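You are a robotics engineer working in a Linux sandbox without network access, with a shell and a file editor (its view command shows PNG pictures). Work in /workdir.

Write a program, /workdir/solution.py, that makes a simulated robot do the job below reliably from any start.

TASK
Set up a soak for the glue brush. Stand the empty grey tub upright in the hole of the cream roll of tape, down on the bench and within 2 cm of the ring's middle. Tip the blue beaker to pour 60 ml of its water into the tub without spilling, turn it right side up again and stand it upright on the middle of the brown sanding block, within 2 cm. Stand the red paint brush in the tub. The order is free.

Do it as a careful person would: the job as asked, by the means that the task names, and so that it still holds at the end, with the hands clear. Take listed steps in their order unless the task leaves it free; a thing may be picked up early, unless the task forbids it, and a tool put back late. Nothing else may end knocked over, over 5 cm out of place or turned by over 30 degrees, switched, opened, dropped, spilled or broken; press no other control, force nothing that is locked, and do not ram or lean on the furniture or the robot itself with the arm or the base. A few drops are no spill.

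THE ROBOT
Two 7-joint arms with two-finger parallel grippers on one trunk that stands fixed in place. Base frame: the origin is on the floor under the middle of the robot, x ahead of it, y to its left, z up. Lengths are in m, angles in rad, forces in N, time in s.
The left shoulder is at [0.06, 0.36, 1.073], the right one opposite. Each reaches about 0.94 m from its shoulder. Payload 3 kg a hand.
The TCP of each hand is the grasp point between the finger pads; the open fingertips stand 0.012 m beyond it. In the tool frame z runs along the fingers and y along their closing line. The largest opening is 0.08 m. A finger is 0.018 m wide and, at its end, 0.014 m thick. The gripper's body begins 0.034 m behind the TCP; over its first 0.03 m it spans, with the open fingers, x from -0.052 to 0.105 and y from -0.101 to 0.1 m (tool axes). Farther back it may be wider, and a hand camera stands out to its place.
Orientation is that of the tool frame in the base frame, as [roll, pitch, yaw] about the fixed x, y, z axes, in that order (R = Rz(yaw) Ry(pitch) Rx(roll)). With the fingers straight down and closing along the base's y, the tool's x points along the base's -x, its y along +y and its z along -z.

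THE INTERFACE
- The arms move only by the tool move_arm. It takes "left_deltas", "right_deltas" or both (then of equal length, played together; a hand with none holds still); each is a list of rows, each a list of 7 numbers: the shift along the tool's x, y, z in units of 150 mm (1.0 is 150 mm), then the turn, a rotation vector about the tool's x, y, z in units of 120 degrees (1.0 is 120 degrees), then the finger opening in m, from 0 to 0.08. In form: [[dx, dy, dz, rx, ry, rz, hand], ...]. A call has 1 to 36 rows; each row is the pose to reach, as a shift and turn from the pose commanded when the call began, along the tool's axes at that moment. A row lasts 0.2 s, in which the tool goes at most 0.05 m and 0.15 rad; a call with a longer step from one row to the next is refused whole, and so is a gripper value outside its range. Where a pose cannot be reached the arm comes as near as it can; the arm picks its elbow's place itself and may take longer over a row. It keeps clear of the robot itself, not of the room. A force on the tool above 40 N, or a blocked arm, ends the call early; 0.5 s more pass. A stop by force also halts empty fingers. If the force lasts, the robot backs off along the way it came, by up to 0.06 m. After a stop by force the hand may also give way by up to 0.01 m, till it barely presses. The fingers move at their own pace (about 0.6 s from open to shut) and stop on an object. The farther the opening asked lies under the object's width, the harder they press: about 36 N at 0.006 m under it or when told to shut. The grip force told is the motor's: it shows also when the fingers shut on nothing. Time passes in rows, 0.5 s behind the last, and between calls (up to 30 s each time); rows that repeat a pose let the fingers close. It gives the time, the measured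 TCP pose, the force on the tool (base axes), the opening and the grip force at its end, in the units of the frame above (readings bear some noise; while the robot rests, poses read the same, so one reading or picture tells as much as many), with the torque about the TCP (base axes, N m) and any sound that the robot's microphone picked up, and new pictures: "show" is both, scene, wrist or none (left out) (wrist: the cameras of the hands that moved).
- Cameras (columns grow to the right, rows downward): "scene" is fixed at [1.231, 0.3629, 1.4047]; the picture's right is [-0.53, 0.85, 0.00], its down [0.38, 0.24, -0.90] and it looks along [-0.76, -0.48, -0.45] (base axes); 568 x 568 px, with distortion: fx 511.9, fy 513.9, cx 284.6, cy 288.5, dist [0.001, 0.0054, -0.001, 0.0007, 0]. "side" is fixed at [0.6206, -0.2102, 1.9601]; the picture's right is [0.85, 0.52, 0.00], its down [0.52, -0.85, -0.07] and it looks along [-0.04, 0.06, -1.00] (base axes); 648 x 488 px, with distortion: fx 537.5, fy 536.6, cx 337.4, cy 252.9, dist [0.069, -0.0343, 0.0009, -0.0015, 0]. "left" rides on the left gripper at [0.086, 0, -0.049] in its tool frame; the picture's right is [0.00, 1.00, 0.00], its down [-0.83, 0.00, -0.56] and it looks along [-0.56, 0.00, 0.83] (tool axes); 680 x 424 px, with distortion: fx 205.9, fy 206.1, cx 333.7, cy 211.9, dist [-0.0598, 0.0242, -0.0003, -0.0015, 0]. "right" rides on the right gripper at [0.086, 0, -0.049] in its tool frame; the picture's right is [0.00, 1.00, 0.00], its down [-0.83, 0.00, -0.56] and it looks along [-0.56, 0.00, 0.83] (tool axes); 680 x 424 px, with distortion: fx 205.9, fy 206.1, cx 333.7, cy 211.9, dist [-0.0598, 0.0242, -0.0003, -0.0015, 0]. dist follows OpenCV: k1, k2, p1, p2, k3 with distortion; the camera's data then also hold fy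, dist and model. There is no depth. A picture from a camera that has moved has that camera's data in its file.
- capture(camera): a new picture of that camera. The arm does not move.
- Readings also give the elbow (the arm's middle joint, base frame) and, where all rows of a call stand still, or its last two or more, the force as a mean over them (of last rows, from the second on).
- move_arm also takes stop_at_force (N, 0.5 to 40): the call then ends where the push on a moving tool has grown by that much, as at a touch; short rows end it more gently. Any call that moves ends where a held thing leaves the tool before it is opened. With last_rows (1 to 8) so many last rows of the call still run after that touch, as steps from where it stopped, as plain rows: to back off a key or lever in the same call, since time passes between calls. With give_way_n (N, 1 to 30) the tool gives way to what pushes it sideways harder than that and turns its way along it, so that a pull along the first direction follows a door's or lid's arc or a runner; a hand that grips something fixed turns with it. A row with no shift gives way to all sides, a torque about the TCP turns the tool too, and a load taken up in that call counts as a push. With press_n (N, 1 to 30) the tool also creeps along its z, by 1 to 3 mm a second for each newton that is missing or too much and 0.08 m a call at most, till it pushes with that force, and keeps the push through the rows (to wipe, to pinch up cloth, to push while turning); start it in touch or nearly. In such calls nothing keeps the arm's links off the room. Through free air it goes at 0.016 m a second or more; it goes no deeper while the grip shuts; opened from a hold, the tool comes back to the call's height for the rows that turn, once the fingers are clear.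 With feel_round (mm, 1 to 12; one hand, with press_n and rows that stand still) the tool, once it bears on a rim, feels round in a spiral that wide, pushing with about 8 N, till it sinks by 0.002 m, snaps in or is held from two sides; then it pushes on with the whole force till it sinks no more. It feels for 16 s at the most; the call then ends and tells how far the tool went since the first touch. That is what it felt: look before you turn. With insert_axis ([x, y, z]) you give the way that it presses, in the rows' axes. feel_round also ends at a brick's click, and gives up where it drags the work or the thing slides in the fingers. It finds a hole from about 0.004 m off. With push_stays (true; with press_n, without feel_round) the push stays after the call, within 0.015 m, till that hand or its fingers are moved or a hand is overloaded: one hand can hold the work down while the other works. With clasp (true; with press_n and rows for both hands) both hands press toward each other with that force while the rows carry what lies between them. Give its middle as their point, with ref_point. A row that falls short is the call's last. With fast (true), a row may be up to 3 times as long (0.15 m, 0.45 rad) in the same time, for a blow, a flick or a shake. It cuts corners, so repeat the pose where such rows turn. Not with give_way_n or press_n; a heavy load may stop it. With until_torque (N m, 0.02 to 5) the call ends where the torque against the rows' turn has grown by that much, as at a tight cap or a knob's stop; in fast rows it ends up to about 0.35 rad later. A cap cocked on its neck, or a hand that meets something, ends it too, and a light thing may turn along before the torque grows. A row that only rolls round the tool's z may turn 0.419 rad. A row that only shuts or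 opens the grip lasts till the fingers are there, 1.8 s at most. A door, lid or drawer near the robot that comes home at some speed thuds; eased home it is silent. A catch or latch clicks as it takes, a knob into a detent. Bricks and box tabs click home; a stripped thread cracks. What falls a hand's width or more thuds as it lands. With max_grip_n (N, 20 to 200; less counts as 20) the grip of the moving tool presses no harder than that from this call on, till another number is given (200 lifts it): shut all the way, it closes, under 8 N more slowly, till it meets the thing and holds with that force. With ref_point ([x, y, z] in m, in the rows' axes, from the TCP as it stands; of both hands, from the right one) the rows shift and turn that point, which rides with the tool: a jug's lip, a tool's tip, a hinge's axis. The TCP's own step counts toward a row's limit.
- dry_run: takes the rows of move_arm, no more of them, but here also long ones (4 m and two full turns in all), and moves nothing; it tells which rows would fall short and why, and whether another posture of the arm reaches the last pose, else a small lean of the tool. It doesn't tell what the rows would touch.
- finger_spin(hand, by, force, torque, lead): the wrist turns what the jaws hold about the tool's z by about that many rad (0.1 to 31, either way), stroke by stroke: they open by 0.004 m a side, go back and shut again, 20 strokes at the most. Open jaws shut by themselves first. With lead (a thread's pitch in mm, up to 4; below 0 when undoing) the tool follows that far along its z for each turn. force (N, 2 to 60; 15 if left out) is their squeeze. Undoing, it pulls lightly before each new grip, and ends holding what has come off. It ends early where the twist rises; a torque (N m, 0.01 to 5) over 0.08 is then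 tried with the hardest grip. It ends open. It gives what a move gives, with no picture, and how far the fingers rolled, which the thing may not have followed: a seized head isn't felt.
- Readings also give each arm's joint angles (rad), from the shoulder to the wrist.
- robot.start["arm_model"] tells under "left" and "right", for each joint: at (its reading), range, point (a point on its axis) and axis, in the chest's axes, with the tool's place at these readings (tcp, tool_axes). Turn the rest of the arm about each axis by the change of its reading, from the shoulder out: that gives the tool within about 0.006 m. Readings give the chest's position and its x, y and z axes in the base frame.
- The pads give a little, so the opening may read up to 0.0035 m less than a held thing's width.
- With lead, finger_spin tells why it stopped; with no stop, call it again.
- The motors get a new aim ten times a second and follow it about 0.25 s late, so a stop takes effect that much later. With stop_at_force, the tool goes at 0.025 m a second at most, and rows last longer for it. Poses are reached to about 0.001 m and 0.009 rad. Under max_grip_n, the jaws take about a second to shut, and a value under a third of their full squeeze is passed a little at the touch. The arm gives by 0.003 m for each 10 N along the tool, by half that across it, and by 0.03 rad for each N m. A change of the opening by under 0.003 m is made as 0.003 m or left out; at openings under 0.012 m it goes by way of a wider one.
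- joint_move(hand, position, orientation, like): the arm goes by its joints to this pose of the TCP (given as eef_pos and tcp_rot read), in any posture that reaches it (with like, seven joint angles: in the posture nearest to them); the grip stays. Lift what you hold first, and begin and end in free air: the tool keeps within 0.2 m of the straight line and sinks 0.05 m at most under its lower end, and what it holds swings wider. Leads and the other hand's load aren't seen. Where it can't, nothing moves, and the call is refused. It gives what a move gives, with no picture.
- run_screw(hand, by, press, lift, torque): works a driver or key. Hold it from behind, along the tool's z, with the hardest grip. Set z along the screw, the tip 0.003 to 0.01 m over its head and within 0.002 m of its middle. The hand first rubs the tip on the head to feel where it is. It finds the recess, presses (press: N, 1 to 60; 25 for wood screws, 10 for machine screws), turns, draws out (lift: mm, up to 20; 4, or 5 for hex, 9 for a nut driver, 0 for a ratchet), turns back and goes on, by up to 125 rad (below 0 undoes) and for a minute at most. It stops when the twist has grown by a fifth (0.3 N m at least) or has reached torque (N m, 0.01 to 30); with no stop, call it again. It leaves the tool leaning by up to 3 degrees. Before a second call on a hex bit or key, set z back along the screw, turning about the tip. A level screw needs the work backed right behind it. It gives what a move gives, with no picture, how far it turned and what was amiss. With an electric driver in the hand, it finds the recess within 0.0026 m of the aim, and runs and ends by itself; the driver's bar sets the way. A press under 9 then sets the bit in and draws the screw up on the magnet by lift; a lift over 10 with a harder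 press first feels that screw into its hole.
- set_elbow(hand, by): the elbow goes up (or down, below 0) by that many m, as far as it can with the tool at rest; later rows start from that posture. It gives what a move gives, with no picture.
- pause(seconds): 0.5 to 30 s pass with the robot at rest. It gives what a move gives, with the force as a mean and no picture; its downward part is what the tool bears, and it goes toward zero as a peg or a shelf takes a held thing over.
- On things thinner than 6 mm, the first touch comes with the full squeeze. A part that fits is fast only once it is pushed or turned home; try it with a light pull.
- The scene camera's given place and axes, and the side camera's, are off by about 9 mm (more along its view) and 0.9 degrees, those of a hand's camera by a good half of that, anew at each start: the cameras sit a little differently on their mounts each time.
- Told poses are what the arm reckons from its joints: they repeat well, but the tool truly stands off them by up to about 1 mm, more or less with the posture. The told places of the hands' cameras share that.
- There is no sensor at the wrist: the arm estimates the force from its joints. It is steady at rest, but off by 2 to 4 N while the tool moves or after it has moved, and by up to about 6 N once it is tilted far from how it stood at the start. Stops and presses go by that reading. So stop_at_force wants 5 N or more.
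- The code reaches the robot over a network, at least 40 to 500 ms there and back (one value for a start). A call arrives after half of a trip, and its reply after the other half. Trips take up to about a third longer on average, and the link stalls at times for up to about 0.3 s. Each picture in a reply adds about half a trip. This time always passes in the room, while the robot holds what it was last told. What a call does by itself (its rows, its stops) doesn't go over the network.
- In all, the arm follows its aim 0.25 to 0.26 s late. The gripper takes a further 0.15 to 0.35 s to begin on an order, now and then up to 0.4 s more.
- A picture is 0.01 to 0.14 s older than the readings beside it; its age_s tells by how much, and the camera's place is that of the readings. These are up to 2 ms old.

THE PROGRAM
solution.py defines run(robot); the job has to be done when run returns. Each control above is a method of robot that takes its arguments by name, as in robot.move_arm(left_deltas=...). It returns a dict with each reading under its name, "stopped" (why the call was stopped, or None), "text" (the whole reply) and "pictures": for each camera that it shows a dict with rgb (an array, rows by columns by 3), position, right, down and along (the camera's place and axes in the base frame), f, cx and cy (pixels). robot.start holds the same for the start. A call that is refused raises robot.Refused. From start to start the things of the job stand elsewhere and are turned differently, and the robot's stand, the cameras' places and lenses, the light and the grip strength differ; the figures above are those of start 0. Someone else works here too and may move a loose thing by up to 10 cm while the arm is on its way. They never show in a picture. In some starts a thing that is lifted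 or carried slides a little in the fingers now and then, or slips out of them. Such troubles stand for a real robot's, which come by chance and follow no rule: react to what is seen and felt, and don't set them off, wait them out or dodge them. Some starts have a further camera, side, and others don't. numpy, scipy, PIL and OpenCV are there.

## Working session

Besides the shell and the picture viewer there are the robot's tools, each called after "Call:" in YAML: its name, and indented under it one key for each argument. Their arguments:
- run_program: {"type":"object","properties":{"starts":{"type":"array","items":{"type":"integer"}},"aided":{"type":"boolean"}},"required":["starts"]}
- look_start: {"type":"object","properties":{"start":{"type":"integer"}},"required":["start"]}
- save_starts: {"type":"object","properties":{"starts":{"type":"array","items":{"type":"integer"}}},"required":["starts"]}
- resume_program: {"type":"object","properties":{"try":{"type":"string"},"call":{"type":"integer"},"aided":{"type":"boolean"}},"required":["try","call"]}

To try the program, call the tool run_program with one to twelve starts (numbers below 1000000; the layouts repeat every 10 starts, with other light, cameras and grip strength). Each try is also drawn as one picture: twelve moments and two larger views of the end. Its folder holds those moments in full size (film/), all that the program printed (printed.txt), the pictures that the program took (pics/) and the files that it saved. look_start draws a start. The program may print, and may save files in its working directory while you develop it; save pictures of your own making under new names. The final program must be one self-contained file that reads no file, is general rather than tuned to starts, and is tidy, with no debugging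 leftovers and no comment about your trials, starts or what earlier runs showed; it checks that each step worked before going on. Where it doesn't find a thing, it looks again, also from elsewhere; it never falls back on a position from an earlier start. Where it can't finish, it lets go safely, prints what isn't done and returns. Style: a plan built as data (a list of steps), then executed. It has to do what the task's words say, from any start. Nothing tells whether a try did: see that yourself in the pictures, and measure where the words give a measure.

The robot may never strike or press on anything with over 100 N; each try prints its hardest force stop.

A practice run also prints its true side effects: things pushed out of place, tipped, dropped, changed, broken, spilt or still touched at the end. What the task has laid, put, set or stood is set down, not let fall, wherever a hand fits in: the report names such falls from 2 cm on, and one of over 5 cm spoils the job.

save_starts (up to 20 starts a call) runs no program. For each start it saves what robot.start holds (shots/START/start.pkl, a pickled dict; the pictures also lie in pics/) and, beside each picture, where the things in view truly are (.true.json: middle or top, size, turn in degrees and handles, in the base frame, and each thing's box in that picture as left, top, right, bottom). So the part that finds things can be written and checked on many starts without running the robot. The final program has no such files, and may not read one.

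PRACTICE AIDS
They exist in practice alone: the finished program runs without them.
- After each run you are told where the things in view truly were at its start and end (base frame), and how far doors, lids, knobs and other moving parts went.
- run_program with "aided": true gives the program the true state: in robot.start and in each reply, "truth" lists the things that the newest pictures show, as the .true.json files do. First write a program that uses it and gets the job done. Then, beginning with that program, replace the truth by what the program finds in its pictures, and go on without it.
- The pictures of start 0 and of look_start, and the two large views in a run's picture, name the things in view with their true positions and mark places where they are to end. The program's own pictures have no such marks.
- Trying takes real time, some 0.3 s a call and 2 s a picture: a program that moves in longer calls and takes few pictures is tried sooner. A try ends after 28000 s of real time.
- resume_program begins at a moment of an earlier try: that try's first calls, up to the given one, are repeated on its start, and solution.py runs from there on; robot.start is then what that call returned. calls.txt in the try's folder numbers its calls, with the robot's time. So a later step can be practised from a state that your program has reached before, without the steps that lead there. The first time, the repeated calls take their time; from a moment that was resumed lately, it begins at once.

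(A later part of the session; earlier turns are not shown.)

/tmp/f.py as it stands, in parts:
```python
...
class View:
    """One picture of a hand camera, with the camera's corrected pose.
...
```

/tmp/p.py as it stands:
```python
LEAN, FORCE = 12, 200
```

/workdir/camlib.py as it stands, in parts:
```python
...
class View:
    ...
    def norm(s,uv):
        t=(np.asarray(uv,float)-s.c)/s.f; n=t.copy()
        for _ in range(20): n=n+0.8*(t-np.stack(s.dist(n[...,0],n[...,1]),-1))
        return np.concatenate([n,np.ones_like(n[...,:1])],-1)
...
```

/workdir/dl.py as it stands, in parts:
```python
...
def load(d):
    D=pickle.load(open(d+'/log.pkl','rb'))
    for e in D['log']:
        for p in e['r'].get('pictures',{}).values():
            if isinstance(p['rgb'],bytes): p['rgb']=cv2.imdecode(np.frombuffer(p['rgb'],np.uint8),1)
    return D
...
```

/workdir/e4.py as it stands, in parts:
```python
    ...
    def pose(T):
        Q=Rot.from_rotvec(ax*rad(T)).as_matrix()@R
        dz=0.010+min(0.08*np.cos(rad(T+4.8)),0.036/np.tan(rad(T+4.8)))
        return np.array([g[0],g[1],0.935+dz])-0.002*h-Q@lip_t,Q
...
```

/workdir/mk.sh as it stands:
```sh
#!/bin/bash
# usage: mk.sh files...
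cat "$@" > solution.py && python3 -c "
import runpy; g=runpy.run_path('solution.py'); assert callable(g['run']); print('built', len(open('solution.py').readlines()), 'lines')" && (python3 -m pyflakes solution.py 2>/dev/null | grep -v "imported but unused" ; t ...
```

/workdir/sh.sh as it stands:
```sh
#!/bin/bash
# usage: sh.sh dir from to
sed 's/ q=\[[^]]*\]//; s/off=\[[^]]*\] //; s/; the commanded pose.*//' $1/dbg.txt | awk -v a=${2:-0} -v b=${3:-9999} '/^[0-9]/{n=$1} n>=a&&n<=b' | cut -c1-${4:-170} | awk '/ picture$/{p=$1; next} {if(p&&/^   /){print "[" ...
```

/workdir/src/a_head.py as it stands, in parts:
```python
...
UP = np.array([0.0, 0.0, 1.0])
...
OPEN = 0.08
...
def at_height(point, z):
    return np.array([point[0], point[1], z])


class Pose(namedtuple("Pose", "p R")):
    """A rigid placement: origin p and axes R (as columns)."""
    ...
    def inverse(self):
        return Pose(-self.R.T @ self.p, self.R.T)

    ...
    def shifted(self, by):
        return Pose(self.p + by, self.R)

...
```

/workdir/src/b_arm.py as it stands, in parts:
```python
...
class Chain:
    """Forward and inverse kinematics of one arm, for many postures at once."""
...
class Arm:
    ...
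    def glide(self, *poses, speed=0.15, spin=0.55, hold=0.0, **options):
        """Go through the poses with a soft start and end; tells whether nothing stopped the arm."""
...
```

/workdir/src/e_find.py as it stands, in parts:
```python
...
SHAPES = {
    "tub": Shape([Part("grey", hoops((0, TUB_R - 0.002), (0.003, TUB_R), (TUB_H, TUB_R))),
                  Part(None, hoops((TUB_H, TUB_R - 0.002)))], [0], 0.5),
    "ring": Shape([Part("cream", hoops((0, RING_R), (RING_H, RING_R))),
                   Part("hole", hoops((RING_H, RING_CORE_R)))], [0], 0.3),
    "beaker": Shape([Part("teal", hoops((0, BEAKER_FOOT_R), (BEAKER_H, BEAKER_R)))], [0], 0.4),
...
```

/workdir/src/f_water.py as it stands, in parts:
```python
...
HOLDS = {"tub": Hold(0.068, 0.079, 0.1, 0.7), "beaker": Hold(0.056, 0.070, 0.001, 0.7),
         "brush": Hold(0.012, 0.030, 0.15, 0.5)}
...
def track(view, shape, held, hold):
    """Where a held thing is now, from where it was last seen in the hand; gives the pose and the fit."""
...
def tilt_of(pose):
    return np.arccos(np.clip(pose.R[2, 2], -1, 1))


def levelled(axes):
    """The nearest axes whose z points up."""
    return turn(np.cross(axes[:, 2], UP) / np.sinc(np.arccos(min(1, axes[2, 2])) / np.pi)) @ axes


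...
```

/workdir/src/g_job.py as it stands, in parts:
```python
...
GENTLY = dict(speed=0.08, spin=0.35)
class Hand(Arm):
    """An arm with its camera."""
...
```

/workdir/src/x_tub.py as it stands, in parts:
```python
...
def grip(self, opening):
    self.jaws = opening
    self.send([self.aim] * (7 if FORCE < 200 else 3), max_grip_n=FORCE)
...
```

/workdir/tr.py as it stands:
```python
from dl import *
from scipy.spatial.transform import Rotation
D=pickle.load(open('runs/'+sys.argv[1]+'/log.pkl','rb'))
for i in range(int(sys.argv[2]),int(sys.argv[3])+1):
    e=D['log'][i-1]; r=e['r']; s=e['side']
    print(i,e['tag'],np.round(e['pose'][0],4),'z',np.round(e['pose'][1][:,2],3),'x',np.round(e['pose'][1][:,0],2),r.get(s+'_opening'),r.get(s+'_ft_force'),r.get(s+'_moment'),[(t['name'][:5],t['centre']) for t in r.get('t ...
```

Call:
run_program:
  starts: [53,25,26,35,47]
  aided: true

```text
start 53: the program ran to its end; ended at 86 s after 44 calls; force stops 0; side effects: none; picture: runs/019_start53/film.png
truly, at the start (base frame, m): glue tub middle [0.685, -0.196, 0.893], turned -149.0 degrees; workbench top top [0.902, -0.05, 0.85], turned -180.0 degrees; water beaker middle [0.581, 0.157, 0.89], turned 87.0 degrees; sanding block middle [0.618, 0.279, 0.865], turned 110.0 degrees; paint brush middle [0.599, -0.568, 0.857], turned 47.0 degrees; masking tape middle [0.687, 0.105, 0.862], turned -180.0 degrees
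truly, at the end (base frame, m): glue tub middle [0.679, -0.187, 0.893], turned -148.0 degrees; workbench top top [0.902, -0.05, 0.85], turned -180.0 degrees; water beaker middle [0.581, 0.157, 0.89], turned 87.0 degrees; sanding block middle [0.618, 0.279, 0.865], turned 110.0 degrees; paint brush middle [0.599, -0.568, 0.857], turned 47.0 degrees; side panel runner roller middle [0.818, -0.186, 0.868], turned to 0.0 degrees (shut 0.0, open 360.0); runner screw middle [0.818, -0.15, 0.86], turned -91.0 degrees; runner screw middle [0.82, -0.05, 0.86], turned -91.0 degrees; drawer runner middle [0.821, -0.05, 0.867], turned -91.0 degrees; runner side panel middle [0.84, -0.05, 0.856], turned -91.0 degrees; drawer knob middle [0.867, -0.385, 0.871], turned -89.0 degrees; plain drawer front middle [0.867, -0.385, 0.856], turned -89.0 degrees; runner screw middle [0.822, 0.06, 0.86], turned -91.0 degrees; masking tape middle [0.687, 0.105, 0.862], turned -180.0 degrees; inspection sticker middle [0.823, -0.485, 0.862], turned -83.0 degrees; amber-label battery middle [1.002, -0.267, 0.882], turned -170.0 degrees
truly, parts that move: right cam lock turns from 0 (shut) to 185 (open) degrees: 0 at the start, 0 to 0 on the way, 0 at the end; left bench drawer slides from 0 (shut) to 380 (open) mm: 0 at the start, 0 to 0 on the way, 0 at the end; drawer box right wheel turns from 0 (shut) to 360 (open) degrees: 0 at the start, 0 to 0 on the way, 0 at the end; side panel runner roller turns from 0 (shut) to 360 (open) degrees: 0 at the start, 0 to 0 on the way, 0 at the end; screwdriver bit turns from 0 (shut) to 360 (open) degrees: 0 at the start, 0 to 0 on the way, 0 at the end; clutch collar turns from 0 (shut) to 315 (open) degrees: 315 at the start, 315 to 315 on the way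, 315 at the end; screwdriver trigger slides from 0 (shut) to 7 (open) mm: -0 at the start, -0 to -0 on the way, -0 at the end; right bench drawer slides from 0 (shut) to 380 (open) mm: 0 at the start, 0 to 0 on the way, 0 at the end
Setback in 'stand the tub in the ring': the right arm was stopped: stopped in row 10 (right hand): the held thing left the tool; the commanded pose is now the measured one
The hands could not be drawn clear: end
Not done: stand the tub in the ring

start 25: the program ran to its end; ended at 80 s after 40 calls; force stops 0; side effects: none; picture: runs/019_start25/film.png
truly, at the start (base frame, m): glue tub middle [0.765, -0.289, 0.893], turned -102.0 degrees; workbench top top [1.002, -0.05, 0.85], turned -180.0 degrees; water beaker middle [0.681, 0.081, 0.89], turned 123.0 degrees; sanding block middle [0.796, 0.331, 0.865], turned 75.0 degrees; paint brush middle [0.712, -0.454, 0.857], turned 177.0 degrees
truly, at the end (base frame, m): glue tub middle [0.779, -0.29, 0.893], turned -87.0 degrees; workbench top top [1.002, -0.05, 0.85], turned -180.0 degrees; water beaker middle [0.681, 0.081, 0.89], turned 123.0 degrees; sanding block middle [0.796, 0.331, 0.865], turned 75.0 degrees; paint brush middle [0.712, -0.454, 0.857], turned 177.0 degrees; side panel runner roller middle [0.918, -0.186, 0.868], turned to 0.0 degrees (shut 0.0, open 360.0); runner screw middle [0.918, -0.15, 0.86], turned -91.0 degrees; masking tape middle [0.712, -0.073, 0.862], turned -180.0 degrees; drawer knob middle [0.967, -0.385, 0.871], turned -89.0 degrees; plain drawer front middle [0.967, -0.385, 0.856], turned -89.0 degrees; inspection sticker middle [0.923, -0.485, 0.862], turned -83.0 degrees; right bench drawer middle [0.806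, -0.33, 0.729], slid to 0.0 (shut 0.0, open 0.38); drawer runner middle [0.921, -0.05, 0.867], turned -91.0 degrees; runner side panel middle [0.94, -0.05, 0.856], turned -91.0 degrees; amber-label battery middle [1.102, -0.267, 0.882], turned -170.0 degrees; wooden dowel middle [1.107, -0.374, 0.858], turned 22.0 degrees
truly, parts that move: left bench drawer slides from 0 (shut) to 380 (open) mm: 0 at the start, 0 to 0 on the way, 0 at the end; drawer box right wheel turns from 0 (shut) to 360 (open) degrees: 0 at the start, 0 to 0 on the way, 0 at the end; right cam lock turns from 0 (shut) to 185 (open) degrees: 0 at the start, 0 to 0 on the way, 0 at the end; side panel runner roller turns from 0 (shut) to 360 (open) degrees: 0 at the start, 0 to 0 on the way, 0 at the end; right bench drawer slides from 0 (shut) to 380 (open) mm: 0 at the start, 0 to 0 on the way, 0 at the end; screwdriver bit turns from 0 (shut) to 360 (open) degrees: 0 at the start, 0 to 0 on the way, 0 at the end; clutch collar turns from 0 (shut) to 315 (open) degrees: 315 at the start, 315 to 315 on the way, 315 at the end; screwdriver trigger slides from 0 (shut) to 7 (open) mm: -0 at the start, -0 to -0 on the way, -0 at the end
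Setback in 'stand the tub in the ring': the right arm was stopped: stopped in row 10 (right hand): the held thing left the tool; the commanded pose is now the measured one
The hands could not be drawn clear: end
Not done: stand the tub in the ring

start 26: the program ran to its end; ended at 96 s after 54 calls; force stops 0; side effects: none; picture: runs/019_start26/film.png
truly, at the start (base frame, m): glue tub middle [0.586, -0.205, 0.893], turned 20.0 degrees; workbench top top [0.902, 0.0, 0.85], turned -180.0 degrees; water beaker middle [0.718, 0.094, 0.89], turned -173.0 degrees; sanding block middle [0.653, 0.35, 0.865], turned -56.0 degrees; paint brush middle [0.549, -0.455, 0.857], turned -123.0 degrees
truly, at the end (base frame, m): glue tub middle [0.707, -0.112, 0.893], turned 20.0 degrees; workbench top top [0.902, 0.0, 0.85], turned -180.0 degrees; water beaker middle [0.718, 0.094, 0.89], turned -173.0 degrees; sanding block middle [0.653, 0.35, 0.865], turned -56.0 degrees; paint brush middle [0.549, -0.455, 0.857], turned -123.0 degrees; inspection sticker middle [0.823, -0.435, 0.862], turned -83.0 degrees
truly, parts that move: right cam lock turns from 0 (shut) to 185 (open) degrees: 0 at the start, 0 to 0 on the way, 0 at the end; left bench drawer slides from 0 (shut) to 380 (open) mm: 0 at the start, 0 to 0 on the way, 0 at the end; drawer box right wheel turns from 0 (shut) to 360 (open) degrees: 0 at the start, 0 to 0 on the way, 0 at the end; direction switch slides from 0 (shut) to 12 (open) mm: 0 at the start, 0 to 0 on the way, 0 at the end; side panel runner roller turns from 0 (shut) to 360 (open) degrees: 0 at the start, 0 to 0 on the way, 0 at the end; clutch collar turns from 0 (shut) to 315 (open) degrees: 315 at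 the start, 315 to 315 on the way, 315 at the end; screwdriver bit turns from 0 (shut) to 360 (open) degrees: 0 at the start, 0 to 0 on the way, 0 at the end; screwdriver trigger slides from 0 (shut) to 7 (open) mm: -0 at the start, -0 to -0 on the way, -0 at the end
All done.

start 35: the program ran to its end; ended at 84 s after 54 calls; force stops 0; side effects: none; picture: runs/019_start35/film.png
truly, at the start (base frame, m): glue tub middle [0.765, -0.289, 0.893], turned -102.0 degrees; workbench top top [1.002, -0.05, 0.85], turned -180.0 degrees; water beaker middle [0.681, 0.081, 0.89], turned 123.0 degrees; sanding block middle [0.796, 0.331, 0.865], turned 75.0 degrees; paint brush middle [0.712, -0.454, 0.857], turned 177.0 degrees
truly, at the end (base frame, m): glue tub middle [0.713, -0.073, 0.893], turned -102.0 degrees; workbench top top [1.002, -0.05, 0.85], turned -180.0 degrees; water beaker middle [0.681, 0.081, 0.89], turned 123.0 degrees; sanding block middle [0.796, 0.331, 0.865], turned 75.0 degrees; paint brush middle [0.712, -0.454, 0.857], turned 177.0 degrees
truly, parts that move: left bench drawer slides from 0 (shut) to 380 (open) mm: 0 at the start, 0 to 0 on the way, 0 at the end; drawer box right wheel turns from 0 (shut) to 360 (open) degrees: 0 at the start, 0 to 0 on the way, 0 at the end; right cam lock turns from 0 (shut) to 185 (open) degrees: 0 at the start, 0 to 0 on the way, 0 at the end; side panel runner roller turns from 0 (shut) to 360 (open) degrees: 0 at the start, 0 to 0 on the way, 0 at the end; right bench drawer slides from 0 (shut) to 380 (open) mm: 0 at the start, 0 to 0 on the way, 0 at the end; screwdriver bit turns from 0 (shut) to 360 (open) degrees: 0 at the start, 0 to 0 on the way, 0 at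 the end; clutch collar turns from 0 (shut) to 315 (open) degrees: 315 at the start, 315 to 315 on the way, 315 at the end; screwdriver trigger slides from 0 (shut) to 7 (open) mm: -0 at the start, -0 to -0 on the way, -0 at the end
All done.

start 47: the program ran to its end; ended at 97 s after 54 calls; force stops 0; side effects: none; picture: runs/019_start47/film.png
truly, at the start (base frame, m): glue tub middle [0.63, -0.183, 0.893], turned -88.0 degrees; workbench top top [0.902, 0.0, 0.85], turned -180.0 degrees; water beaker middle [0.542, 0.224, 0.89], turned -121.0 degrees; sanding block middle [0.567, 0.37, 0.865], turned 165.0 degrees; paint brush middle [0.609, -0.356, 0.857], turned 102.0 degrees; right cam lock middle [0.919, 0.553, 1.118], turned to 0.0 degrees (shut 0.0, open 185.0); cam bolt middle [0.874, 0.21, 0.874], turned -89.0 degrees
truly, at the end (base frame, m): glue tub middle [0.678, -0.066, 0.893], turned -88.0 degrees; workbench top top [0.902, 0.0, 0.85], turned -180.0 degrees; water beaker middle [0.542, 0.224, 0.89], turned -121.0 degrees; sanding block middle [0.567, 0.37, 0.865], turned 165.0 degrees; paint brush middle [0.609, -0.356, 0.857], turned 102.0 degrees; right cam lock middle [0.919, 0.553, 1.118], turned to 0.0 degrees (shut 0.0, open 185.0); inspection sticker middle [0.823, -0.435, 0.862], turned -83.0 degrees
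truly, parts that move: right cam lock turns from 0 (shut) to 185 (open) degrees: 0 at the start, 0 to 0 on the way, 0 at the end; left bench drawer slides from 0 (shut) to 380 (open) mm: 0 at the start, 0 to 0 on the way, 0 at the end; drawer box right wheel turns from 0 (shut) to 360 (open) degrees: 0 at the start, 0 to 0 on the way, 0 at the end; direction switch slides from 0 (shut) to 12 (open) mm: 0 at the start, 0 to 0 on the way, 0 at the end; side panel runner roller turns from 0 (shut) to 360 (open) degrees: 0 at the start, 0 to 0 on the way, 0 at the end; clutch collar turns from 0 (shut) to 315 (open) degrees: 315 at the start, 315 to 315 on the way, 315 at the end; screwdriver bit turns from 0 (shut) to 360 (open) degrees: 0 at the start, 0 to 0 on the way, 0 at the end; screwdriver trigger slides from 0 (shut) to 7 (open) mm: -0 at the start, -0 to -0 on the way, -0 at the end
All done.
```

```bash
cd /workdir; python3 tr.py 018_start57 39 56 'glue tub' 'masking tape' | cut -c1-220; python3 dl.py '018_start57' 3 0.9 100,60,580,424 42 45 49
```

```text
39 seat_tub [ 0.6789 -0.0661  0.9742] z [-0.009  0.003 -1.   ] x [-1.   -0.03  0.01] 0.0754 [0.7, 0.1, -0.7] [-0.17, -0.15, 0.09] [('glue ', [0.679, -0.066, 0.951]), ('maski', [0.678, -0.066, 0.862])]
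40 seat_tub [ 0.6789 -0.0661  0.9742] z [-0.009  0.003 -1.   ] x [-1.   -0.03  0.01] None None None [('glue ', [0.679, -0.066, 0.951]), ('maski', [0.678, -0.066, 0.862])]
41 seat_tub [ 0.6782 -0.0667  0.9465] z [-0.014 -0.006 -1.   ] x [-1.   -0.03  0.01] 0.0754 [2.3, 0.4, 0.4] [0.03, 0.19, 0.07] [('glue ', [0.678, -0.066, 0.923]), ('maski', [0.678, -0.066, 0.862])]
42 seat_tub [ 0.6782 -0.0667  0.9465] z [-0.014 -0.006 -1.   ] x [-1.   -0.03  0.01] None None None [('glue ', [0.678, -0.066, 0.924]), ('maski', [0.678, -0.066, 0.862])]
43 seat_tub [ 0.6791 -0.0665  0.9267] z [-0.014 -0.004 -1.   ] x [-1.   -0.03  0.01] 0.0754 [3.9, 0.3, 7.4] [0.02, 0.44, 0.14] [('glue ', [0.674, -0.066, 0.905]), ('maski', [0.667, -0.067, 0.862])]
44 seat_tub [ 0.6803 -0.0665  0.9255] z [-0.009  0.001 -1.   ] x [-1.   -0.03  0.01] 0.0754 [-1.6, -2.0, 22.0] [-0.13, 0.26, 0.16] [('glue ', [0.674, -0.066, 0.904]), ('maski', [0.668, -0.067, 0.862])]
45 seat_tub [ 0.6803 -0.0665  0.9255] z [-0.009  0.001 -1.   ] x [-1.   -0.03  0.01] None None None [('glue ', [0.674, -0.066, 0.904]), ('maski', [0.668, -0.067, 0.862])]
46 seat_tub [ 0.6664 -0.0669  0.926 ] z [ 0.213  0.007 -0.977] x [-0.98 -0.02 -0.21] 0.0752 [2.1, 1.6, 5.0] [-0.14, 0.16, 0.17] [('glue ', [0.661, -0.067, 0.905]), ('maski', [0.655, -0.067, 0.862])]
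47 seat_tub [ 0.6675 -0.0669  0.9248] z [ 0.221  0.009 -0.975] x [-0.97 -0.02 -0.22] 0.0752 [1.3, -2.1, 20.9] [-0.18, 0.28, 0.22] [('glue ', [0.661, -0.067, 0.904]), ('maski', [0.655, -0.067, 0.862])]
48 seat_tub [ 0.668  -0.0667  0.9521] z [ 0.22   0.009 -0.975] x [-0.98 -0.02 -0.22] 0.0752 [1.4, -0.1, -1.8] [-0.1, 0.04, -0.06] [('glue ', [0.662, -0.067, 0.931]), ('maski', [0.655, -0.067, 0.889])]
49 seat_tub [ 0.668  -0.0667  0.9521] z [ 0.22   0.009 -0.975] x [-0.98 -0.02 -0.22] None None None [('glue ', [0.662, -0.066, 0.931]), ('maski', [0.654, -0.067, 0.889])]
50 let_go [ 0.6299 -0.1837  0.9748] z [ 0.004 -0.    -1.   ] x [-1.   -0.03 -0.  ] 0.0752 [1.7, 0.3, -0.4] [0.0, 0.18, -0.01] [('glue ', [0.62, -0.184, 0.956]), ('maski', [0.652, -0.067, 0.862])]
51 let_go [ 0.6325 -0.1828  0.9509] z [ 0.426  0.009 -0.905] x [-0.9  -0.03 -0.43] 0.0752 [1.8, 1.8, -0.6] [-0.09, 0.02, 0.27] [('glue ', [0.631, -0.183, 0.929]), ('maski', [0.652, -0.067, 0.862])]
52 let_go [ 0.632  -0.1832  0.9192] z [ 0.426  0.009 -0.905] x [-0.9  -0.03 -0.43] 0.0752 [2.6, 1.1, -0.9] [-0.12, 0.08, 0.3] [('glue ', [0.631, -0.183, 0.898]), ('maski', [0.652, -0.067, 0.862])]
53 let_go [ 0.6323 -0.1833  0.9144] z [ 0.432  0.013 -0.902] x [-0.9  -0.02 -0.43] 0.0752 [1.6, 1.1, -0.4] [-0.29, -0.03, 0.25] [('glue ', [0.631, -0.183, 0.893]), ('maski', [0.652, -0.067, 0.862])]
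54 let_go [ 0.6324 -0.1833  0.9144] z [ 0.432  0.013 -0.902] x [-0.9  -0.02 -0.43] 0.08 [1.8, 1.4, -1.0] [-0.32, -0.02, 0.24] [('glue ', [0.631, -0.183, 0.893]), ('maski', [0.652, -0.067, 0.862])]
55 let_go [ 0.6157 -0.1836  0.9503] z [ 0.432  0.013 -0.902] x [-0.9  -0.02 -0.43] 0.08 [2.9, 1.8, -1.2] [-0.17, 0.04, 0.02] [('glue ', [0.631, -0.183, 0.893]), ('maski', [0.652, -0.067, 0.862])]
56 let_go [ 0.6156 -0.1835  1.05  ] z [ 0.43   0.012 -0.903] x [-0.9  -0.02 -0.43] 0.08 [2.0, 1.2, -1.0] [-0.22, 0.02, -0.06] [('glue ', [0.631, -0.183, 0.893]), ('maski', [0.652, -0.067, 0.862])]
```

View /workdir/v/a.png

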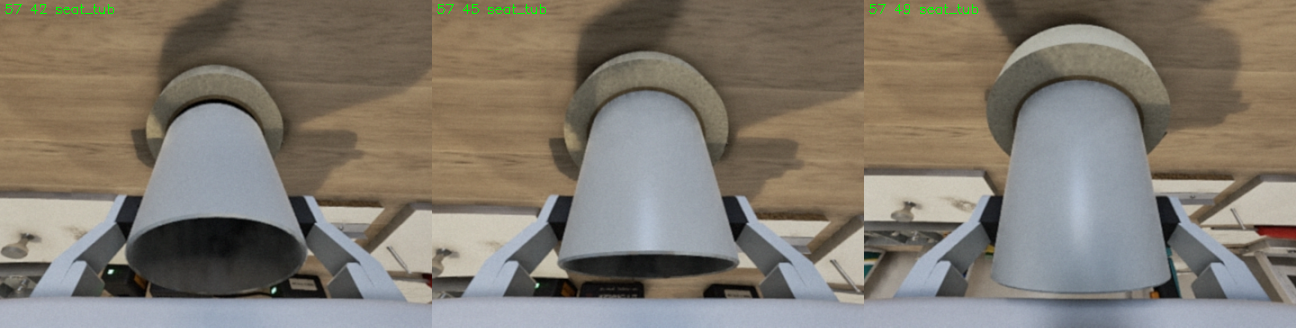

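```bash
cd /workdir; cat > ins.py <<'EOF'
import pickle,glob,sys,numpy as np
np.set_printoptions(suppress=True,precision=1,linewidth=200)
for d in sorted(glob.glob('runs/'+sys.argv[1])):
    try: L=pickle.load(open(d+'/log.pkl','rb'))['log']
    except Exception: continue
    def tr(k,n):
        t=[t for t in L[k]['r'].get('truth',[]) if t['name']==n]
        return np.array(t[0]['centre'])*1000 if t else np.full(3,np.nan)
    for i,e in enumerate(L[:-3]):
        if 'mount' in e and e['tag']=='seat_tub' and 0.915<tr(i,'glue tub')[2]/1000<.93 and np.linalg.norm((tr(i,'glue tub')-tr(i,'masking tape'))[:2])<15:
            s=e['side']; R=e['pose'][1]
            F=lambda k:L[k]['r'].get(s+'_ft_force',[0,0,np.nan])[2]
            off=tr(i,'glue tub')-tr(i,'masking tape'); off[2]=0
            print(d[5:8],d.split('start')[1],i+1,'off',(off@R)[:2],'lean %.0f'%np.degrees(np.arccos(-R[2,2])),'F',F(i+1),F(i+2),'z',tr(i+1,'glue tub')[2],tr(i+2,'glue tub')[2],'ring moved',((tr(i+2,'masking tape')-tr(i,'masking tape'))@R)[:2])
EOF
python3 ins.py '01[3-9]*'
```

```text
013 20 42 off [0. 0.] lean 0 F -0.8 -0.3 z 926.0 900.0 ring moved [0. 0.]
014 21 46 off [-3.7 -1.6] lean 1 F -0.8 -4.5 z 917.0 932.0 ring moved [0. 0.]
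014 21 51 off [-2.2  0.1] lean 1 F -0.5 4.5 z 901.0 893.0 ring moved [0. 0.]
014 22 42 off [0. 0.] lean 1 F 0.0 6.9 z 900.0 892.0 ring moved [0. 0.]
014 23 95 off [-1.  -0.1] lean 12 F -1.1 3.4 z 901.0 893.0 ring moved [-2.1  0.7]
014 25 66 off [0. 0.] lean 0 F -0.2 3.3 z 901.0 892.0 ring moved [0. 0.]
014 26 94 off [0. 0.] lean 1 F -0.1 5.9 z 900.0 893.0 ring moved [0. 0.]
014 27 59 off [0. 0.] lean 1 F 1.5 7.0 z 900.0 892.0 ring moved [0. 0.]
014 28 42 off [0. 0.] lean 0 F 0.7 9.0 z 899.0 892.0 ring moved [0. 0.]
014 29 59 off [-0.2 -1. ] lean 23 F 1.3 8.7 z 899.0 892.0 ring moved [0. 0.]
015 30 42 off [1.  0.3] lean 1 F -2.1 3.7 z 899.0 893.0 ring moved [0. 0.]
015 31 46 off [0. 0.] lean 0 F -0.4 7.4 z 900.0 892.0 ring moved [0. 0.]
015 32 42 off [ 0.4 -0.9] lean 1 F 0.4 5.3 z 901.0 893.0 ring moved [0. 0.]
015 33 95 off [-1.  -0.1] lean 12 F 0.0 13.1 z 901.0 900.0 ring moved [-8.7 -1.9]
015 33 135 off [ 0.4 -0.9] lean 0 F 0.9 7.4 z 899.0 892.0 ring moved [0. 0.]
015 34 46 off [0. 0.] lean 0 F -0.9 4.1 z 901.0 892.0 ring moved [0. 0.]
015 35 79 off [ 0.3 -1. ] lean 0 F -2.4 5.8 z 899.0 893.0 ring moved [0. 0.]
015 36 40 off [ 1. -1.] lean 1 F 0.3 1.6 z 919.0 902.0 ring moved [-0. -1.]
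015 36 70 off [0. 0.] lean 1 F 2.0 8.4 z 899.0 893.0 ring moved [0. 0.]
015 37 42 off [0. 0.] lean 0 F 0.5 5.1 z 900.0 893.0 ring moved [0. 0.]
015 38 42 off [0. 0.] lean 1 F 0.1 5.3 z 899.0 892.0 ring moved [0. 0.]
015 39 42 off [0. 0.] lean 12 F -0.3 5.8 z 900.0 892.0 ring moved [0. 0.]
015 42 57 off [-0.5 -1.3] lean 1 F 2.3 11.1 z 899.0 893.0 ring moved [0. 0.]
015 47 64 off [0. 0.] lean 0 F -1.1 4.9 z 900.0 892.0 ring moved [0. 0.]
018 50 42 off [0. 0.] lean 0 F -1.8 4.9 z 900.0 892.0 ring moved [0. 0.]
018 51 46 off [0. 0.] lean 0 F 2.6 8.2 z 900.0 892.0 ring moved [0. 0.]
018 52 42 off [-0.4  0.9] lean 1 F -0.1 5.5 z 900.0 892.0 ring moved [0. 0.]
018 54 46 off [1.  0.1] lean 0 F -0.1 5.8 z 901.0 894.0 ring moved [ 4.1 -0.4]
018 55 59 off [0. 0.] lean 0 F 0.7 7.1 z 900.0 892.0 ring moved [0. 0.]
018 56 42 off [-1.  0.] lean 1 F 0.9 9.9 z 899.0 893.0 ring moved [0. 0.]
018 57 42 off [0. 0.] lean 1 F 7.4 22.0 z 905.0 904.0 ring moved [10.  -0.7]
018 57 80 off [0. 0.] lean 1 F -1.0 5.9 z 899.0 893.0 ring moved [0. 0.]
018 58 42 off [-0.4  0.9] lean 1 F -0.1 6.0 z 899.0 893.0 ring moved [0. 0.]
018 59 42 off [0. 0.] lean 12 F -0.7 4.0 z 901.0 892.0 ring moved [0. 0.]
019 26 42 off [0. 0.] lean 13 F 0.4 7.1 z 900.0 893.0 ring moved [0. 0.]
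019 35 42 off [0. 0.] lean 12 F -1.9 2.5 z 899.0 892.0 ring moved [0. 0.]
019 47 42 off [1. 0.] lean 12 F 1.2 6.5 z 900.0 892.0 ring moved [0. 0.]
```

```bash
cd /workdir; sed -n 38,47p runs/018_start57/calls.txt | cut -c1-200; ./sh.sh runs/015_start33 92 108 170; python3 tr.py 015_start33 94 112 'glue tub' 'masking tape' | sed 's/z \[.*\] x \[[^]]*\]//' | cut -c1-200
```

```text
38 66.8 s capture
39 69.8 s move_arm
40 70.1 s capture
41 72.2 s move_arm
42 72.5 s capture
43 74.5 s move_arm
44 76.9 s move_arm
45 77.2 s capture
46 79.2 s move_arm
47 81.7 s move_arm
92 seat_tub r t=162.9 [0.6873 0.105  0.9735] o=0.0742 g=22.0 F=[-0.1, -2.2, -2.2] []
[93]   watch tub [-14.2   0.   66.4] turn 0.0 support 0.90
   spot ring again [0.6867 0.1044 0.8511] support 0.81 seen 0.54 moved 1.2
94 seat_tub r t=164.7 [0.6858 0.1046 0.9506] o=0.0742 g=21.7 F=[0.6, -1.5, -1.6] []
[95]   watch tub [-13.7   0.1  66.2] turn 0.1 support 0.89
   spot ring again [0.6867 0.1043 0.8512] support 0.79 seen 0.56 moved 0.1
96 seat_tub r t=166.7 [0.686  0.1044 0.927 ] o=0.0739 g=21.0 F=[-1.8, 0.5, 0.0] []
97 seat_tub r t=168.9 [0.6859 0.105  0.9252] o=0.0736 g=21.4 F=[-5.0, -0.7, 13.1] []
98 seat_tub r t=170.3 [0.6864 0.1047 0.9296] o=0.0736 g=20.5 F=[-0.5, 0.3, -4.2] []
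SETBACK the right arm fell short by 11 mm
99 let_go r t=176.7 [ 0.6203 -0.2583  0.9759] o=0.0736 g=21.3 F=[2.1, -0.4, -4.1] []
100 let_go r t=177.9 [ 0.6203 -0.2581  0.9594] o=0.0736 g=21.9 F=[1.0, -1.0, -3.5] []
101 let_go r t=179.8 [ 0.6207 -0.2581  0.9274] o=0.0736 g=21.0 F=[0.7, -0.3, -1.9] []
102 let_go r t=181.9 [ 0.6214 -0.2581  0.9223] o=0.0736 g=20.9 F=[-0.3, -0.9, -1.1] ["stopped in row 7 (right hand): the force on the tool changed by as much as was asked
103 let_go r t=183.3 [ 0.6199 -0.2587  0.9225] o=0.0801 g=0.0 F=[0.0, -0.6, -2.1] []
104 let_go r t=185.5 [ 0.6122 -0.2593  0.9614] o=0.0801 g=0.1 F=[-0.4, -1.6, -2.0] []
105 let_go r t=187.3 [ 0.612  -0.2594  1.0508] o=0.0801 g=0.0 F=[1.5, -0.6, -2.7] []
106 tub r t=192.2 [ 0.6219 -0.258   1.0504] o=0.0801 g=0.1 F=[-1.2, -1.5, -0.1] []
[107]   spot tub again [ 0.6167 -0.2561  0.8545] support 0.34 seen 1.00 moved 5.7
   spot tub search [ 0.6105 -0.2573  0.8509] score 0.86 support 0.97 seen 1.00
   spot tub search [ 0.5994 -0.2675  0.8758] score 0.40 support 0.31 seen 1.00
108 tub r t=195.2 [ 0.622  -0.2585  1.0905] o=0.0801 g=0.1 F=[1.7, 0.2, -2.9] []
94 seat_tub [0.6858 0.1046 0.9506]  0.0742 [0.6, -1.5, -1.6] [0.16, 0.02, 0.12] [('glue ', [0.686, 0.105, 0.924]), ('maski', [0.687, 0.105, 0.862])]
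95 seat_tub [0.6858 0.1046 0.9506]  None None None [('glue ', [0.686, 0.105, 0.924]), ('maski', [0.687, 0.105, 0.862])]
96 seat_tub [0.686  0.1044 0.927 ]  0.0739 [-1.8, 0.5, 0.0] [0.01, -0.14, 0.18] [('glue ', [0.683, 0.105, 0.901]), ('maski', [0.678, 0.106, 0.863])]
97 seat_tub [0.6859 0.105  0.9252]  0.0736 [-5.0, -0.7, 13.1] [-0.08, -0.14, 0.2] [('glue ', [0.683, 0.106, 0.9]), ('maski', [0.678, 0.106, 0.862])]
98 seat_tub [0.6864 0.1047 0.9296]  0.0736 [-0.5, 0.3, -4.2] [0.06, -0.2, -0.13] [('glue ', [0.683, 0.105, 0.904]), ('maski', [0.679, 0.105, 0.867])]
99 let_go [ 0.6203 -0.2583  0.9759]  0.0736 [2.1, -0.4, -4.1] [0.19, 0.32, 0.05] [('glue ', [0.618, -0.258, 0.951]), ('maski', [0.679, 0.106, 0.862])]
100 let_go [ 0.6203 -0.2581  0.9594]  0.0736 [1.0, -1.0, -3.5] [0.18, 0.04, 0.11] [('glue ', [0.618, -0.257, 0.934]), ('maski', [0.679, 0.106, 0.862])]
101 let_go [ 0.6207 -0.2581  0.9274]  0.0736 [0.7, -0.3, -1.9] [0.05, 0.01, 0.07] [('glue ', [0.618, -0.257, 0.902]), ('maski', [0.679, 0.106, 0.862])]
102 let_go [ 0.6214 -0.2581  0.9223]  0.0736 [-0.3, -0.9, -1.1] [0.15, -0.15, 0.07] [('glue ', [0.618, -0.257, 0.897]), ('maski', [0.679, 0.106, 0.862])]
103 let_go [ 0.6199 -0.2587  0.9225]  0.0801 [0.0, -0.6, -2.1] [0.1, -0.02, 0.06] [('glue ', [0.61, -0.257, 0.893]), ('maski', [0.679, 0.106, 0.862])]
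104 let_go [ 0.6122 -0.2593  0.9614]  0.0801 [-0.4, -1.6, -2.0] [0.28, -0.09, -0.08] [('glue ', [0.61, -0.257, 0.893]), ('maski', [0.679, 0.106, 0.862])]
105 let_go [ 0.612  -0.2594  1.0508]  0.0801 [1.5, -0.6, -2.7] [0.16, 0.01, -0.07] [('glue ', [0.61, -0.257, 0.893]), ('maski', [0.679, 0.106, 0.862])]
106 tub [ 0.6219 -0.258   1.0504]  0.0801 [-1.2, -1.5, -0.1] [0.15, -0.11, -0.03] [('glue ', [0.61, -0.257, 0.893]), ('maski', [0.679, 0.106, 0.862])]
107 tub [ 0.6219 -0.258   1.0504]  None None None [('glue ', [0.61, -0.257, 0.893]), ('maski', [0.679, 0.106, 0.862])]
108 tub [ 0.622  -0.2585  1.0905]  0.0801 [1.7, 0.2, -2.9] [0.01, 0.16, -0.07] [('glue ', [0.61, -0.257, 0.893]), ('maski', [0.679, 0.106, 0.862])]
109 tub [ 0.622  -0.2584  1.0905]  0.0801 [1.6, 0.2, -2.9] [0.01, 0.16, -0.08] [('glue ', [0.61, -0.257, 0.893]), ('maski', [0.679, 0.106, 0.862])]
110 tub [ 0.4996 -0.4506  1.1497]  0.0801 [0.7, -0.2, -1.7] [0.1, 0.15, -0.1] [('glue ', [0.61, -0.257, 0.893])]
111 tub [0.6869 0.1041 1.0517]  0.0801 [0.2, 1.2, -0.6] [-0.35, 0.05, -0.09] [('glue ', [0.61, -0.257, 0.893]), ('maski', [0.679, 0.106, 0.862])]
112 tub [0.6869 0.1041 1.0517]  None None None [('glue ', [0.61, -0.257, 0.893]), ('maski', [0.679, 0.106, 0.862])]
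```

```bash
cd /workdir; cat > src/x_jam.py <<'EOF'
import pickle
def run(robot):
    D = pickle.load(open('/workdir/runs/%s/log.pkl' % RUN, 'rb'))
    now = robot.start
    Chain.__init__ = (lambda f: lambda self, start, side: f(self, D['start'], side))(Chain.__init__)
    h = Hand(robot, 'right'); h.jaws = 0.0
    pic = [e for e in D['log'][:CALL] if 'mount' in e][-1]
    h.mount, h.wood = Pose(*pic['mount']), pic['wood']
    h.aim = Pose(*D['log'][CALL - 1]['aim'])
    def show(tag):
        r = robot.capture(camera='right')
        t = {t['name']: t['centre'] for t in r['truth']}
        v = View(r['pictures']['right'], h.pose, h.opening, h.mount, h.wood)
        S['held'], res = track(v, SHAPES['tub'], S['held'], HOLDS['tub'])
        w = h.pose @ S['held']
        print(tag, 'hand', h.pose.p.round(4), 'tub', t.get('glue tub'), 'ring', t.get('masking tape'), 'seen foot', w.p.round(4), 'tilt %.1f' % np.degrees(tilt_of(w)), 'sup %.2f' % res.support, h.stopped and h.stopped[:30], robot.pause(seconds=0.5)['right_ft_force'])
        return w
    R = Pose(*pic['pose']).R
    t = [t for t in pic['r']['truth'] if t['name'] == 'glue tub'][0]['centre']
    S = dict(held=Pose(*pic['pose']).inverse() @ Pose(np.array(t) - UP * .0425, np.eye(3)))
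    w = show('start')
    def lower():
        w = h.pose @ S['held']
        h.glide(Pose(at_height(w.p, 0.847), levelled(w.R)) @ S['held'].inverse(), speed=0.012, stop_at_force=8); show('lowered')
    if MODE == 1:
        h.glide(h.pose.shifted(UP * 0.006), speed=0.02); w = show('eased')
        h.glide(Pose(w.p, levelled(w.R)) @ S['held'].inverse(), **GENTLY); show('straight')
        lower()
    if MODE == 2:
        h.glide(h.pose.shifted(UP * 0.025), speed=0.04); w = show('lifted')
        h.glide(Pose(w.p, levelled(w.R)) @ S['held'].inverse(), **GENTLY); show('straight')
    if MODE == 3:
        h.grip(OPEN); show('opened')
EOF
echo "RUN, CALL, MODE = '018_start57', 43, 3" > /tmp/p.py; ./mk.sh src/[a-g]_*.py /tmp/p.py src/x_jam.py
```

```text
built 1460 lines
```

Call:
resume_program:
  try: "018_start57"
  call: 43
  aided: true

```text
start 57: the program crashed; ended at 75 s after 1 calls; force stops 0; side effects: glue jar is still touched; picture: runs/020_start57/film.png
truly, at the start (base frame, m): glue tub middle [0.63, -0.183, 0.893], turned -88.0 degrees; workbench top top [0.902, 0.0, 0.85], turned -180.0 degrees; water beaker middle [0.542, 0.224, 0.89], turned -121.0 degrees; sanding block middle [0.567, 0.37, 0.865], turned 165.0 degrees; paint brush middle [0.609, -0.356, 0.857], turned 102.0 degrees; masking tape middle [0.678, -0.066, 0.862], turned -180.0 degrees; inspection sticker middle [0.823, -0.435, 0.862], turned -83.0 degrees; drawer knob middle [0.867, -0.335, 0.871], turned -89.0 degrees; side panel runner roller middle [0.818, -0.136, 0.868], turned to 0.0 degrees (shut 0.0, open 360.0)
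truly, at the end (base frame, m): glue tub middle [0.674, -0.066, 0.905], turned -87.0 degrees; workbench top top [0.902, 0.0, 0.85], turned -180.0 degrees; water beaker middle [0.542, 0.224, 0.89], turned -121.0 degrees; sanding block middle [0.567, 0.37, 0.865], turned 165.0 degrees; paint brush middle [0.609, -0.356, 0.857], turned 102.0 degrees; masking tape middle [0.667, -0.067, 0.862], turned -180.0 degrees; side panel runner roller middle [0.818, -0.136, 0.868], turned to 0.0 degrees (shut 0.0, open 360.0); drawer runner middle [0.821, 0.0, 0.867], turned -91.0 degrees; runner side panel middle [0.84, 0.0, 0.856], turned -91.0 degrees; runner screw middle [0.822, 0.11, 0.86], turned -91.0 degrees; right bench drawer middle [0.706, -0.28, 0.729], slid to 0.0 (shut 0.0, open 0.38); drawer knob middle [0.867, -0.335, 0.871], turned -89.0 degrees; plain drawer front middle [0.867, -0.335, 0.856], turned -89.0 degrees; cam bolt middle [0.874, 0.21, 0.874], turned -89.0 degrees; amber-label battery middle [1.002, -0.217, 0.882], turned -170.0 degrees; battery charger middle [1.033, -0.112, 0.869], turned -87.0 degrees
truly, parts that move: side panel runner roller turns from 0 (shut) to 360 (open) degrees: 0 at the start, 0 to 0 on the way, 0 at the end; left bench drawer slides from 0 (shut) to 380 (open) mm: 0 at the start, 0 to 0 on the way, 0 at the end; drawer box right wheel turns from 0 (shut) to 360 (open) degrees: 0 at the start, 0 to 0 on the way, 0 at the end; clutch collar turns from 0 (shut) to 315 (open) degrees: 315 at the start, 315 to 315 on the way, 315 at the end; screwdriver bit turns from 0 (shut) to 360 (open) degrees: 0 at the start, 0 to 0 on the way, 0 at the end; right bench drawer slides from 0 (shut) to 380 (open) mm: 0 at the start, 0 to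 0 on the way, 0 at the end
Traceback (most recent call last):
  File "solution.py", line 1448, in run
    w = show('start')
  File "solution.py", line 1439, in show
    t = {t['name']: t['centre'] for t in r['truth']}
                    ~^^^^^^^^^^
KeyError: 'centre'
```

```bash
cd /workdir; sed -i "s/t\['name'\]: t\['centre'\] for/t['name']: t.get('centre') for/" src/x_jam.py; ./mk.sh src/[a-g]_*.py /tmp/p.py src/x_jam.py
```

```text
built 1460 lines
```

Call:
resume_program:
  try: "018_start57"
  call: 43
  aided: true

```text
start 57: the program ran to its end; ended at 86 s after 5 calls; force stops 0; side effects: none; picture: runs/021_start57/film.png
truly, at the start (base frame, m): glue tub middle [0.63, -0.183, 0.893], turned -88.0 degrees; workbench top top [0.902, 0.0, 0.85], turned -180.0 degrees; water beaker middle [0.542, 0.224, 0.89], turned -121.0 degrees; sanding block middle [0.567, 0.37, 0.865], turned 165.0 degrees; paint brush middle [0.609, -0.356, 0.857], turned 102.0 degrees; masking tape middle [0.678, -0.066, 0.862], turned -180.0 degrees; inspection sticker middle [0.823, -0.435, 0.862], turned -83.0 degrees; drawer knob middle [0.867, -0.335, 0.871], turned -89.0 degrees; side panel runner roller middle [0.818, -0.136, 0.868], turned to 0.0 degrees (shut 0.0, open 360.0)
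truly, at the end (base frame, m): glue tub middle [0.674, -0.066, 0.905], turned -87.0 degrees; workbench top top [0.902, 0.0, 0.85], turned -180.0 degrees; water beaker middle [0.542, 0.224, 0.89], turned -121.0 degrees; sanding block middle [0.567, 0.37, 0.865], turned 165.0 degrees; paint brush middle [0.609, -0.356, 0.857], turned 102.0 degrees; masking tape middle [0.667, -0.067, 0.862], turned -180.0 degrees; side panel runner roller middle [0.818, -0.136, 0.868], turned to 0.0 degrees (shut 0.0, open 360.0); drawer runner middle [0.821, 0.0, 0.867], turned -91.0 degrees; runner side panel middle [0.84, 0.0, 0.856], turned -91.0 degrees; runner screw middle [0.822, 0.11, 0.86], turned -91.0 degrees; right bench drawer middle [0.706, -0.28, 0.729], slid to 0.0 (shut 0.0, open 0.38); drawer knob middle [0.867, -0.335, 0.871], turned -89.0 degrees; plain drawer front middle [0.867, -0.335, 0.856], turned -89.0 degrees; cam bolt middle [0.874, 0.21, 0.874], turned -89.0 degrees; amber-label battery middle [1.002, -0.217, 0.882], turned -170.0 degrees; battery charger middle [1.033, -0.112, 0.869], turned -87.0 degrees
truly, parts that move: side panel runner roller turns from 0 (shut) to 360 (open) degrees: 0 at the start, 0 to 0 on the way, 0 at the end; right bench drawer slides from 0 (shut) to 380 (open) mm: 0 at the start, 0 to 0 on the way, 0 at the end
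start hand [ 0.6793 -0.0663  0.9267] tub [0.674, -0.066, 0.905] ring [0.667, -0.067, 0.862] seen foot [ 0.6657 -0.0668  0.8631] tilt 11.5 sup 0.64 None [4.2, 0.2, 6.8]
opened hand [ 0.6792 -0.0664  0.9267] tub [0.674, -0.066, 0.905] ring [0.667, -0.067, 0.862] seen foot [ 0.6647 -0.0669  0.8636] tilt 12.6 sup 0.68 None [2.3, -0.1, 0.1]
```

```bash
cd /workdir; echo "RUN, CALL, MODE = '018_start57', 43, 2" > /tmp/p.py; ./mk.sh src/[a-g]_*.py /tmp/p.py src/x_jam.py
```

```text
built 1460 lines
```

Call:
resume_program:
  try: "018_start57"
  call: 43
  aided: true

```text
start 57: the program ran to its end; ended at 87 s after 8 calls; force stops 0; side effects: glue jar is still touched; picture: runs/022_start57/film.png
truly, at the start (base frame, m): glue tub middle [0.63, -0.183, 0.893], turned -88.0 degrees; workbench top top [0.902, 0.0, 0.85], turned -180.0 degrees; water beaker middle [0.542, 0.224, 0.89], turned -121.0 degrees; sanding block middle [0.567, 0.37, 0.865], turned 165.0 degrees; paint brush middle [0.609, -0.356, 0.857], turned 102.0 degrees; masking tape middle [0.678, -0.066, 0.862], turned -180.0 degrees; inspection sticker middle [0.823, -0.435, 0.862], turned -83.0 degrees; drawer knob middle [0.867, -0.335, 0.871], turned -89.0 degrees; side panel runner roller middle [0.818, -0.136, 0.868], turned to 0.0 degrees (shut 0.0, open 360.0)
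truly, at the end (base frame, m): glue tub middle [0.665, -0.066, 0.931], turned -87.0 degrees; workbench top top [0.902, 0.0, 0.85], turned -180.0 degrees; water beaker middle [0.542, 0.224, 0.89], turned -121.0 degrees; sanding block middle [0.567, 0.37, 0.865], turned 165.0 degrees; paint brush middle [0.609, -0.356, 0.857], turned 102.0 degrees; masking tape middle [0.667, -0.067, 0.862], turned -180.0 degrees; side panel runner roller middle [0.818, -0.136, 0.868], turned to 0.0 degrees (shut 0.0, open 360.0); drawer runner middle [0.821, 0.0, 0.867], turned -91.0 degrees; runner side panel middle [0.84, 0.0, 0.856], turned -91.0 degrees; runner screw middle [0.822, 0.11, 0.86], turned -91.0 degrees; right bench drawer middle [0.706, -0.28, 0.729], slid to 0.0 (shut 0.0, open 0.38); drawer knob middle [0.867, -0.335, 0.871], turned -89.0 degrees; plain drawer front middle [0.867, -0.335, 0.856], turned -89.0 degrees; cam bolt middle [0.874, 0.21, 0.874], turned -89.0 degrees; amber-label battery middle [1.002, -0.217, 0.882], turned -170.0 degrees; battery charger middle [1.033, -0.112, 0.869], turned -87.0 degrees
truly, parts that move: side panel runner roller turns from 0 (shut) to 360 (open) degrees: 0 at the start, 0 to 0 on the way, 0 at the end; right bench drawer slides from 0 (shut) to 380 (open) mm: 0 at the start, 0 to 0 on the way, 0 at the end
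start hand [ 0.6793 -0.0663  0.9267] tub [0.674, -0.066, 0.905] ring [0.667, -0.067, 0.862] seen foot [ 0.6657 -0.0668  0.8631] tilt 11.5 sup 0.64 None [4.1, 0.2, 6.9]
lifted hand [ 0.6792 -0.0665  0.9517] tub [0.674, -0.066, 0.93] ring [0.667, -0.067, 0.862] seen foot [ 0.665  -0.0668  0.8889] tilt 12.3 sup 0.72 None [1.0, 0.0, -0.4]
straight hand [ 0.6657 -0.0666  0.954 ] tub [0.665, -0.066, 0.931] ring [0.667, -0.067, 0.862] seen foot [ 0.6647 -0.067   0.8892] tilt 0.3 sup 0.81 None [1.4, 0.8, -0.9]
```

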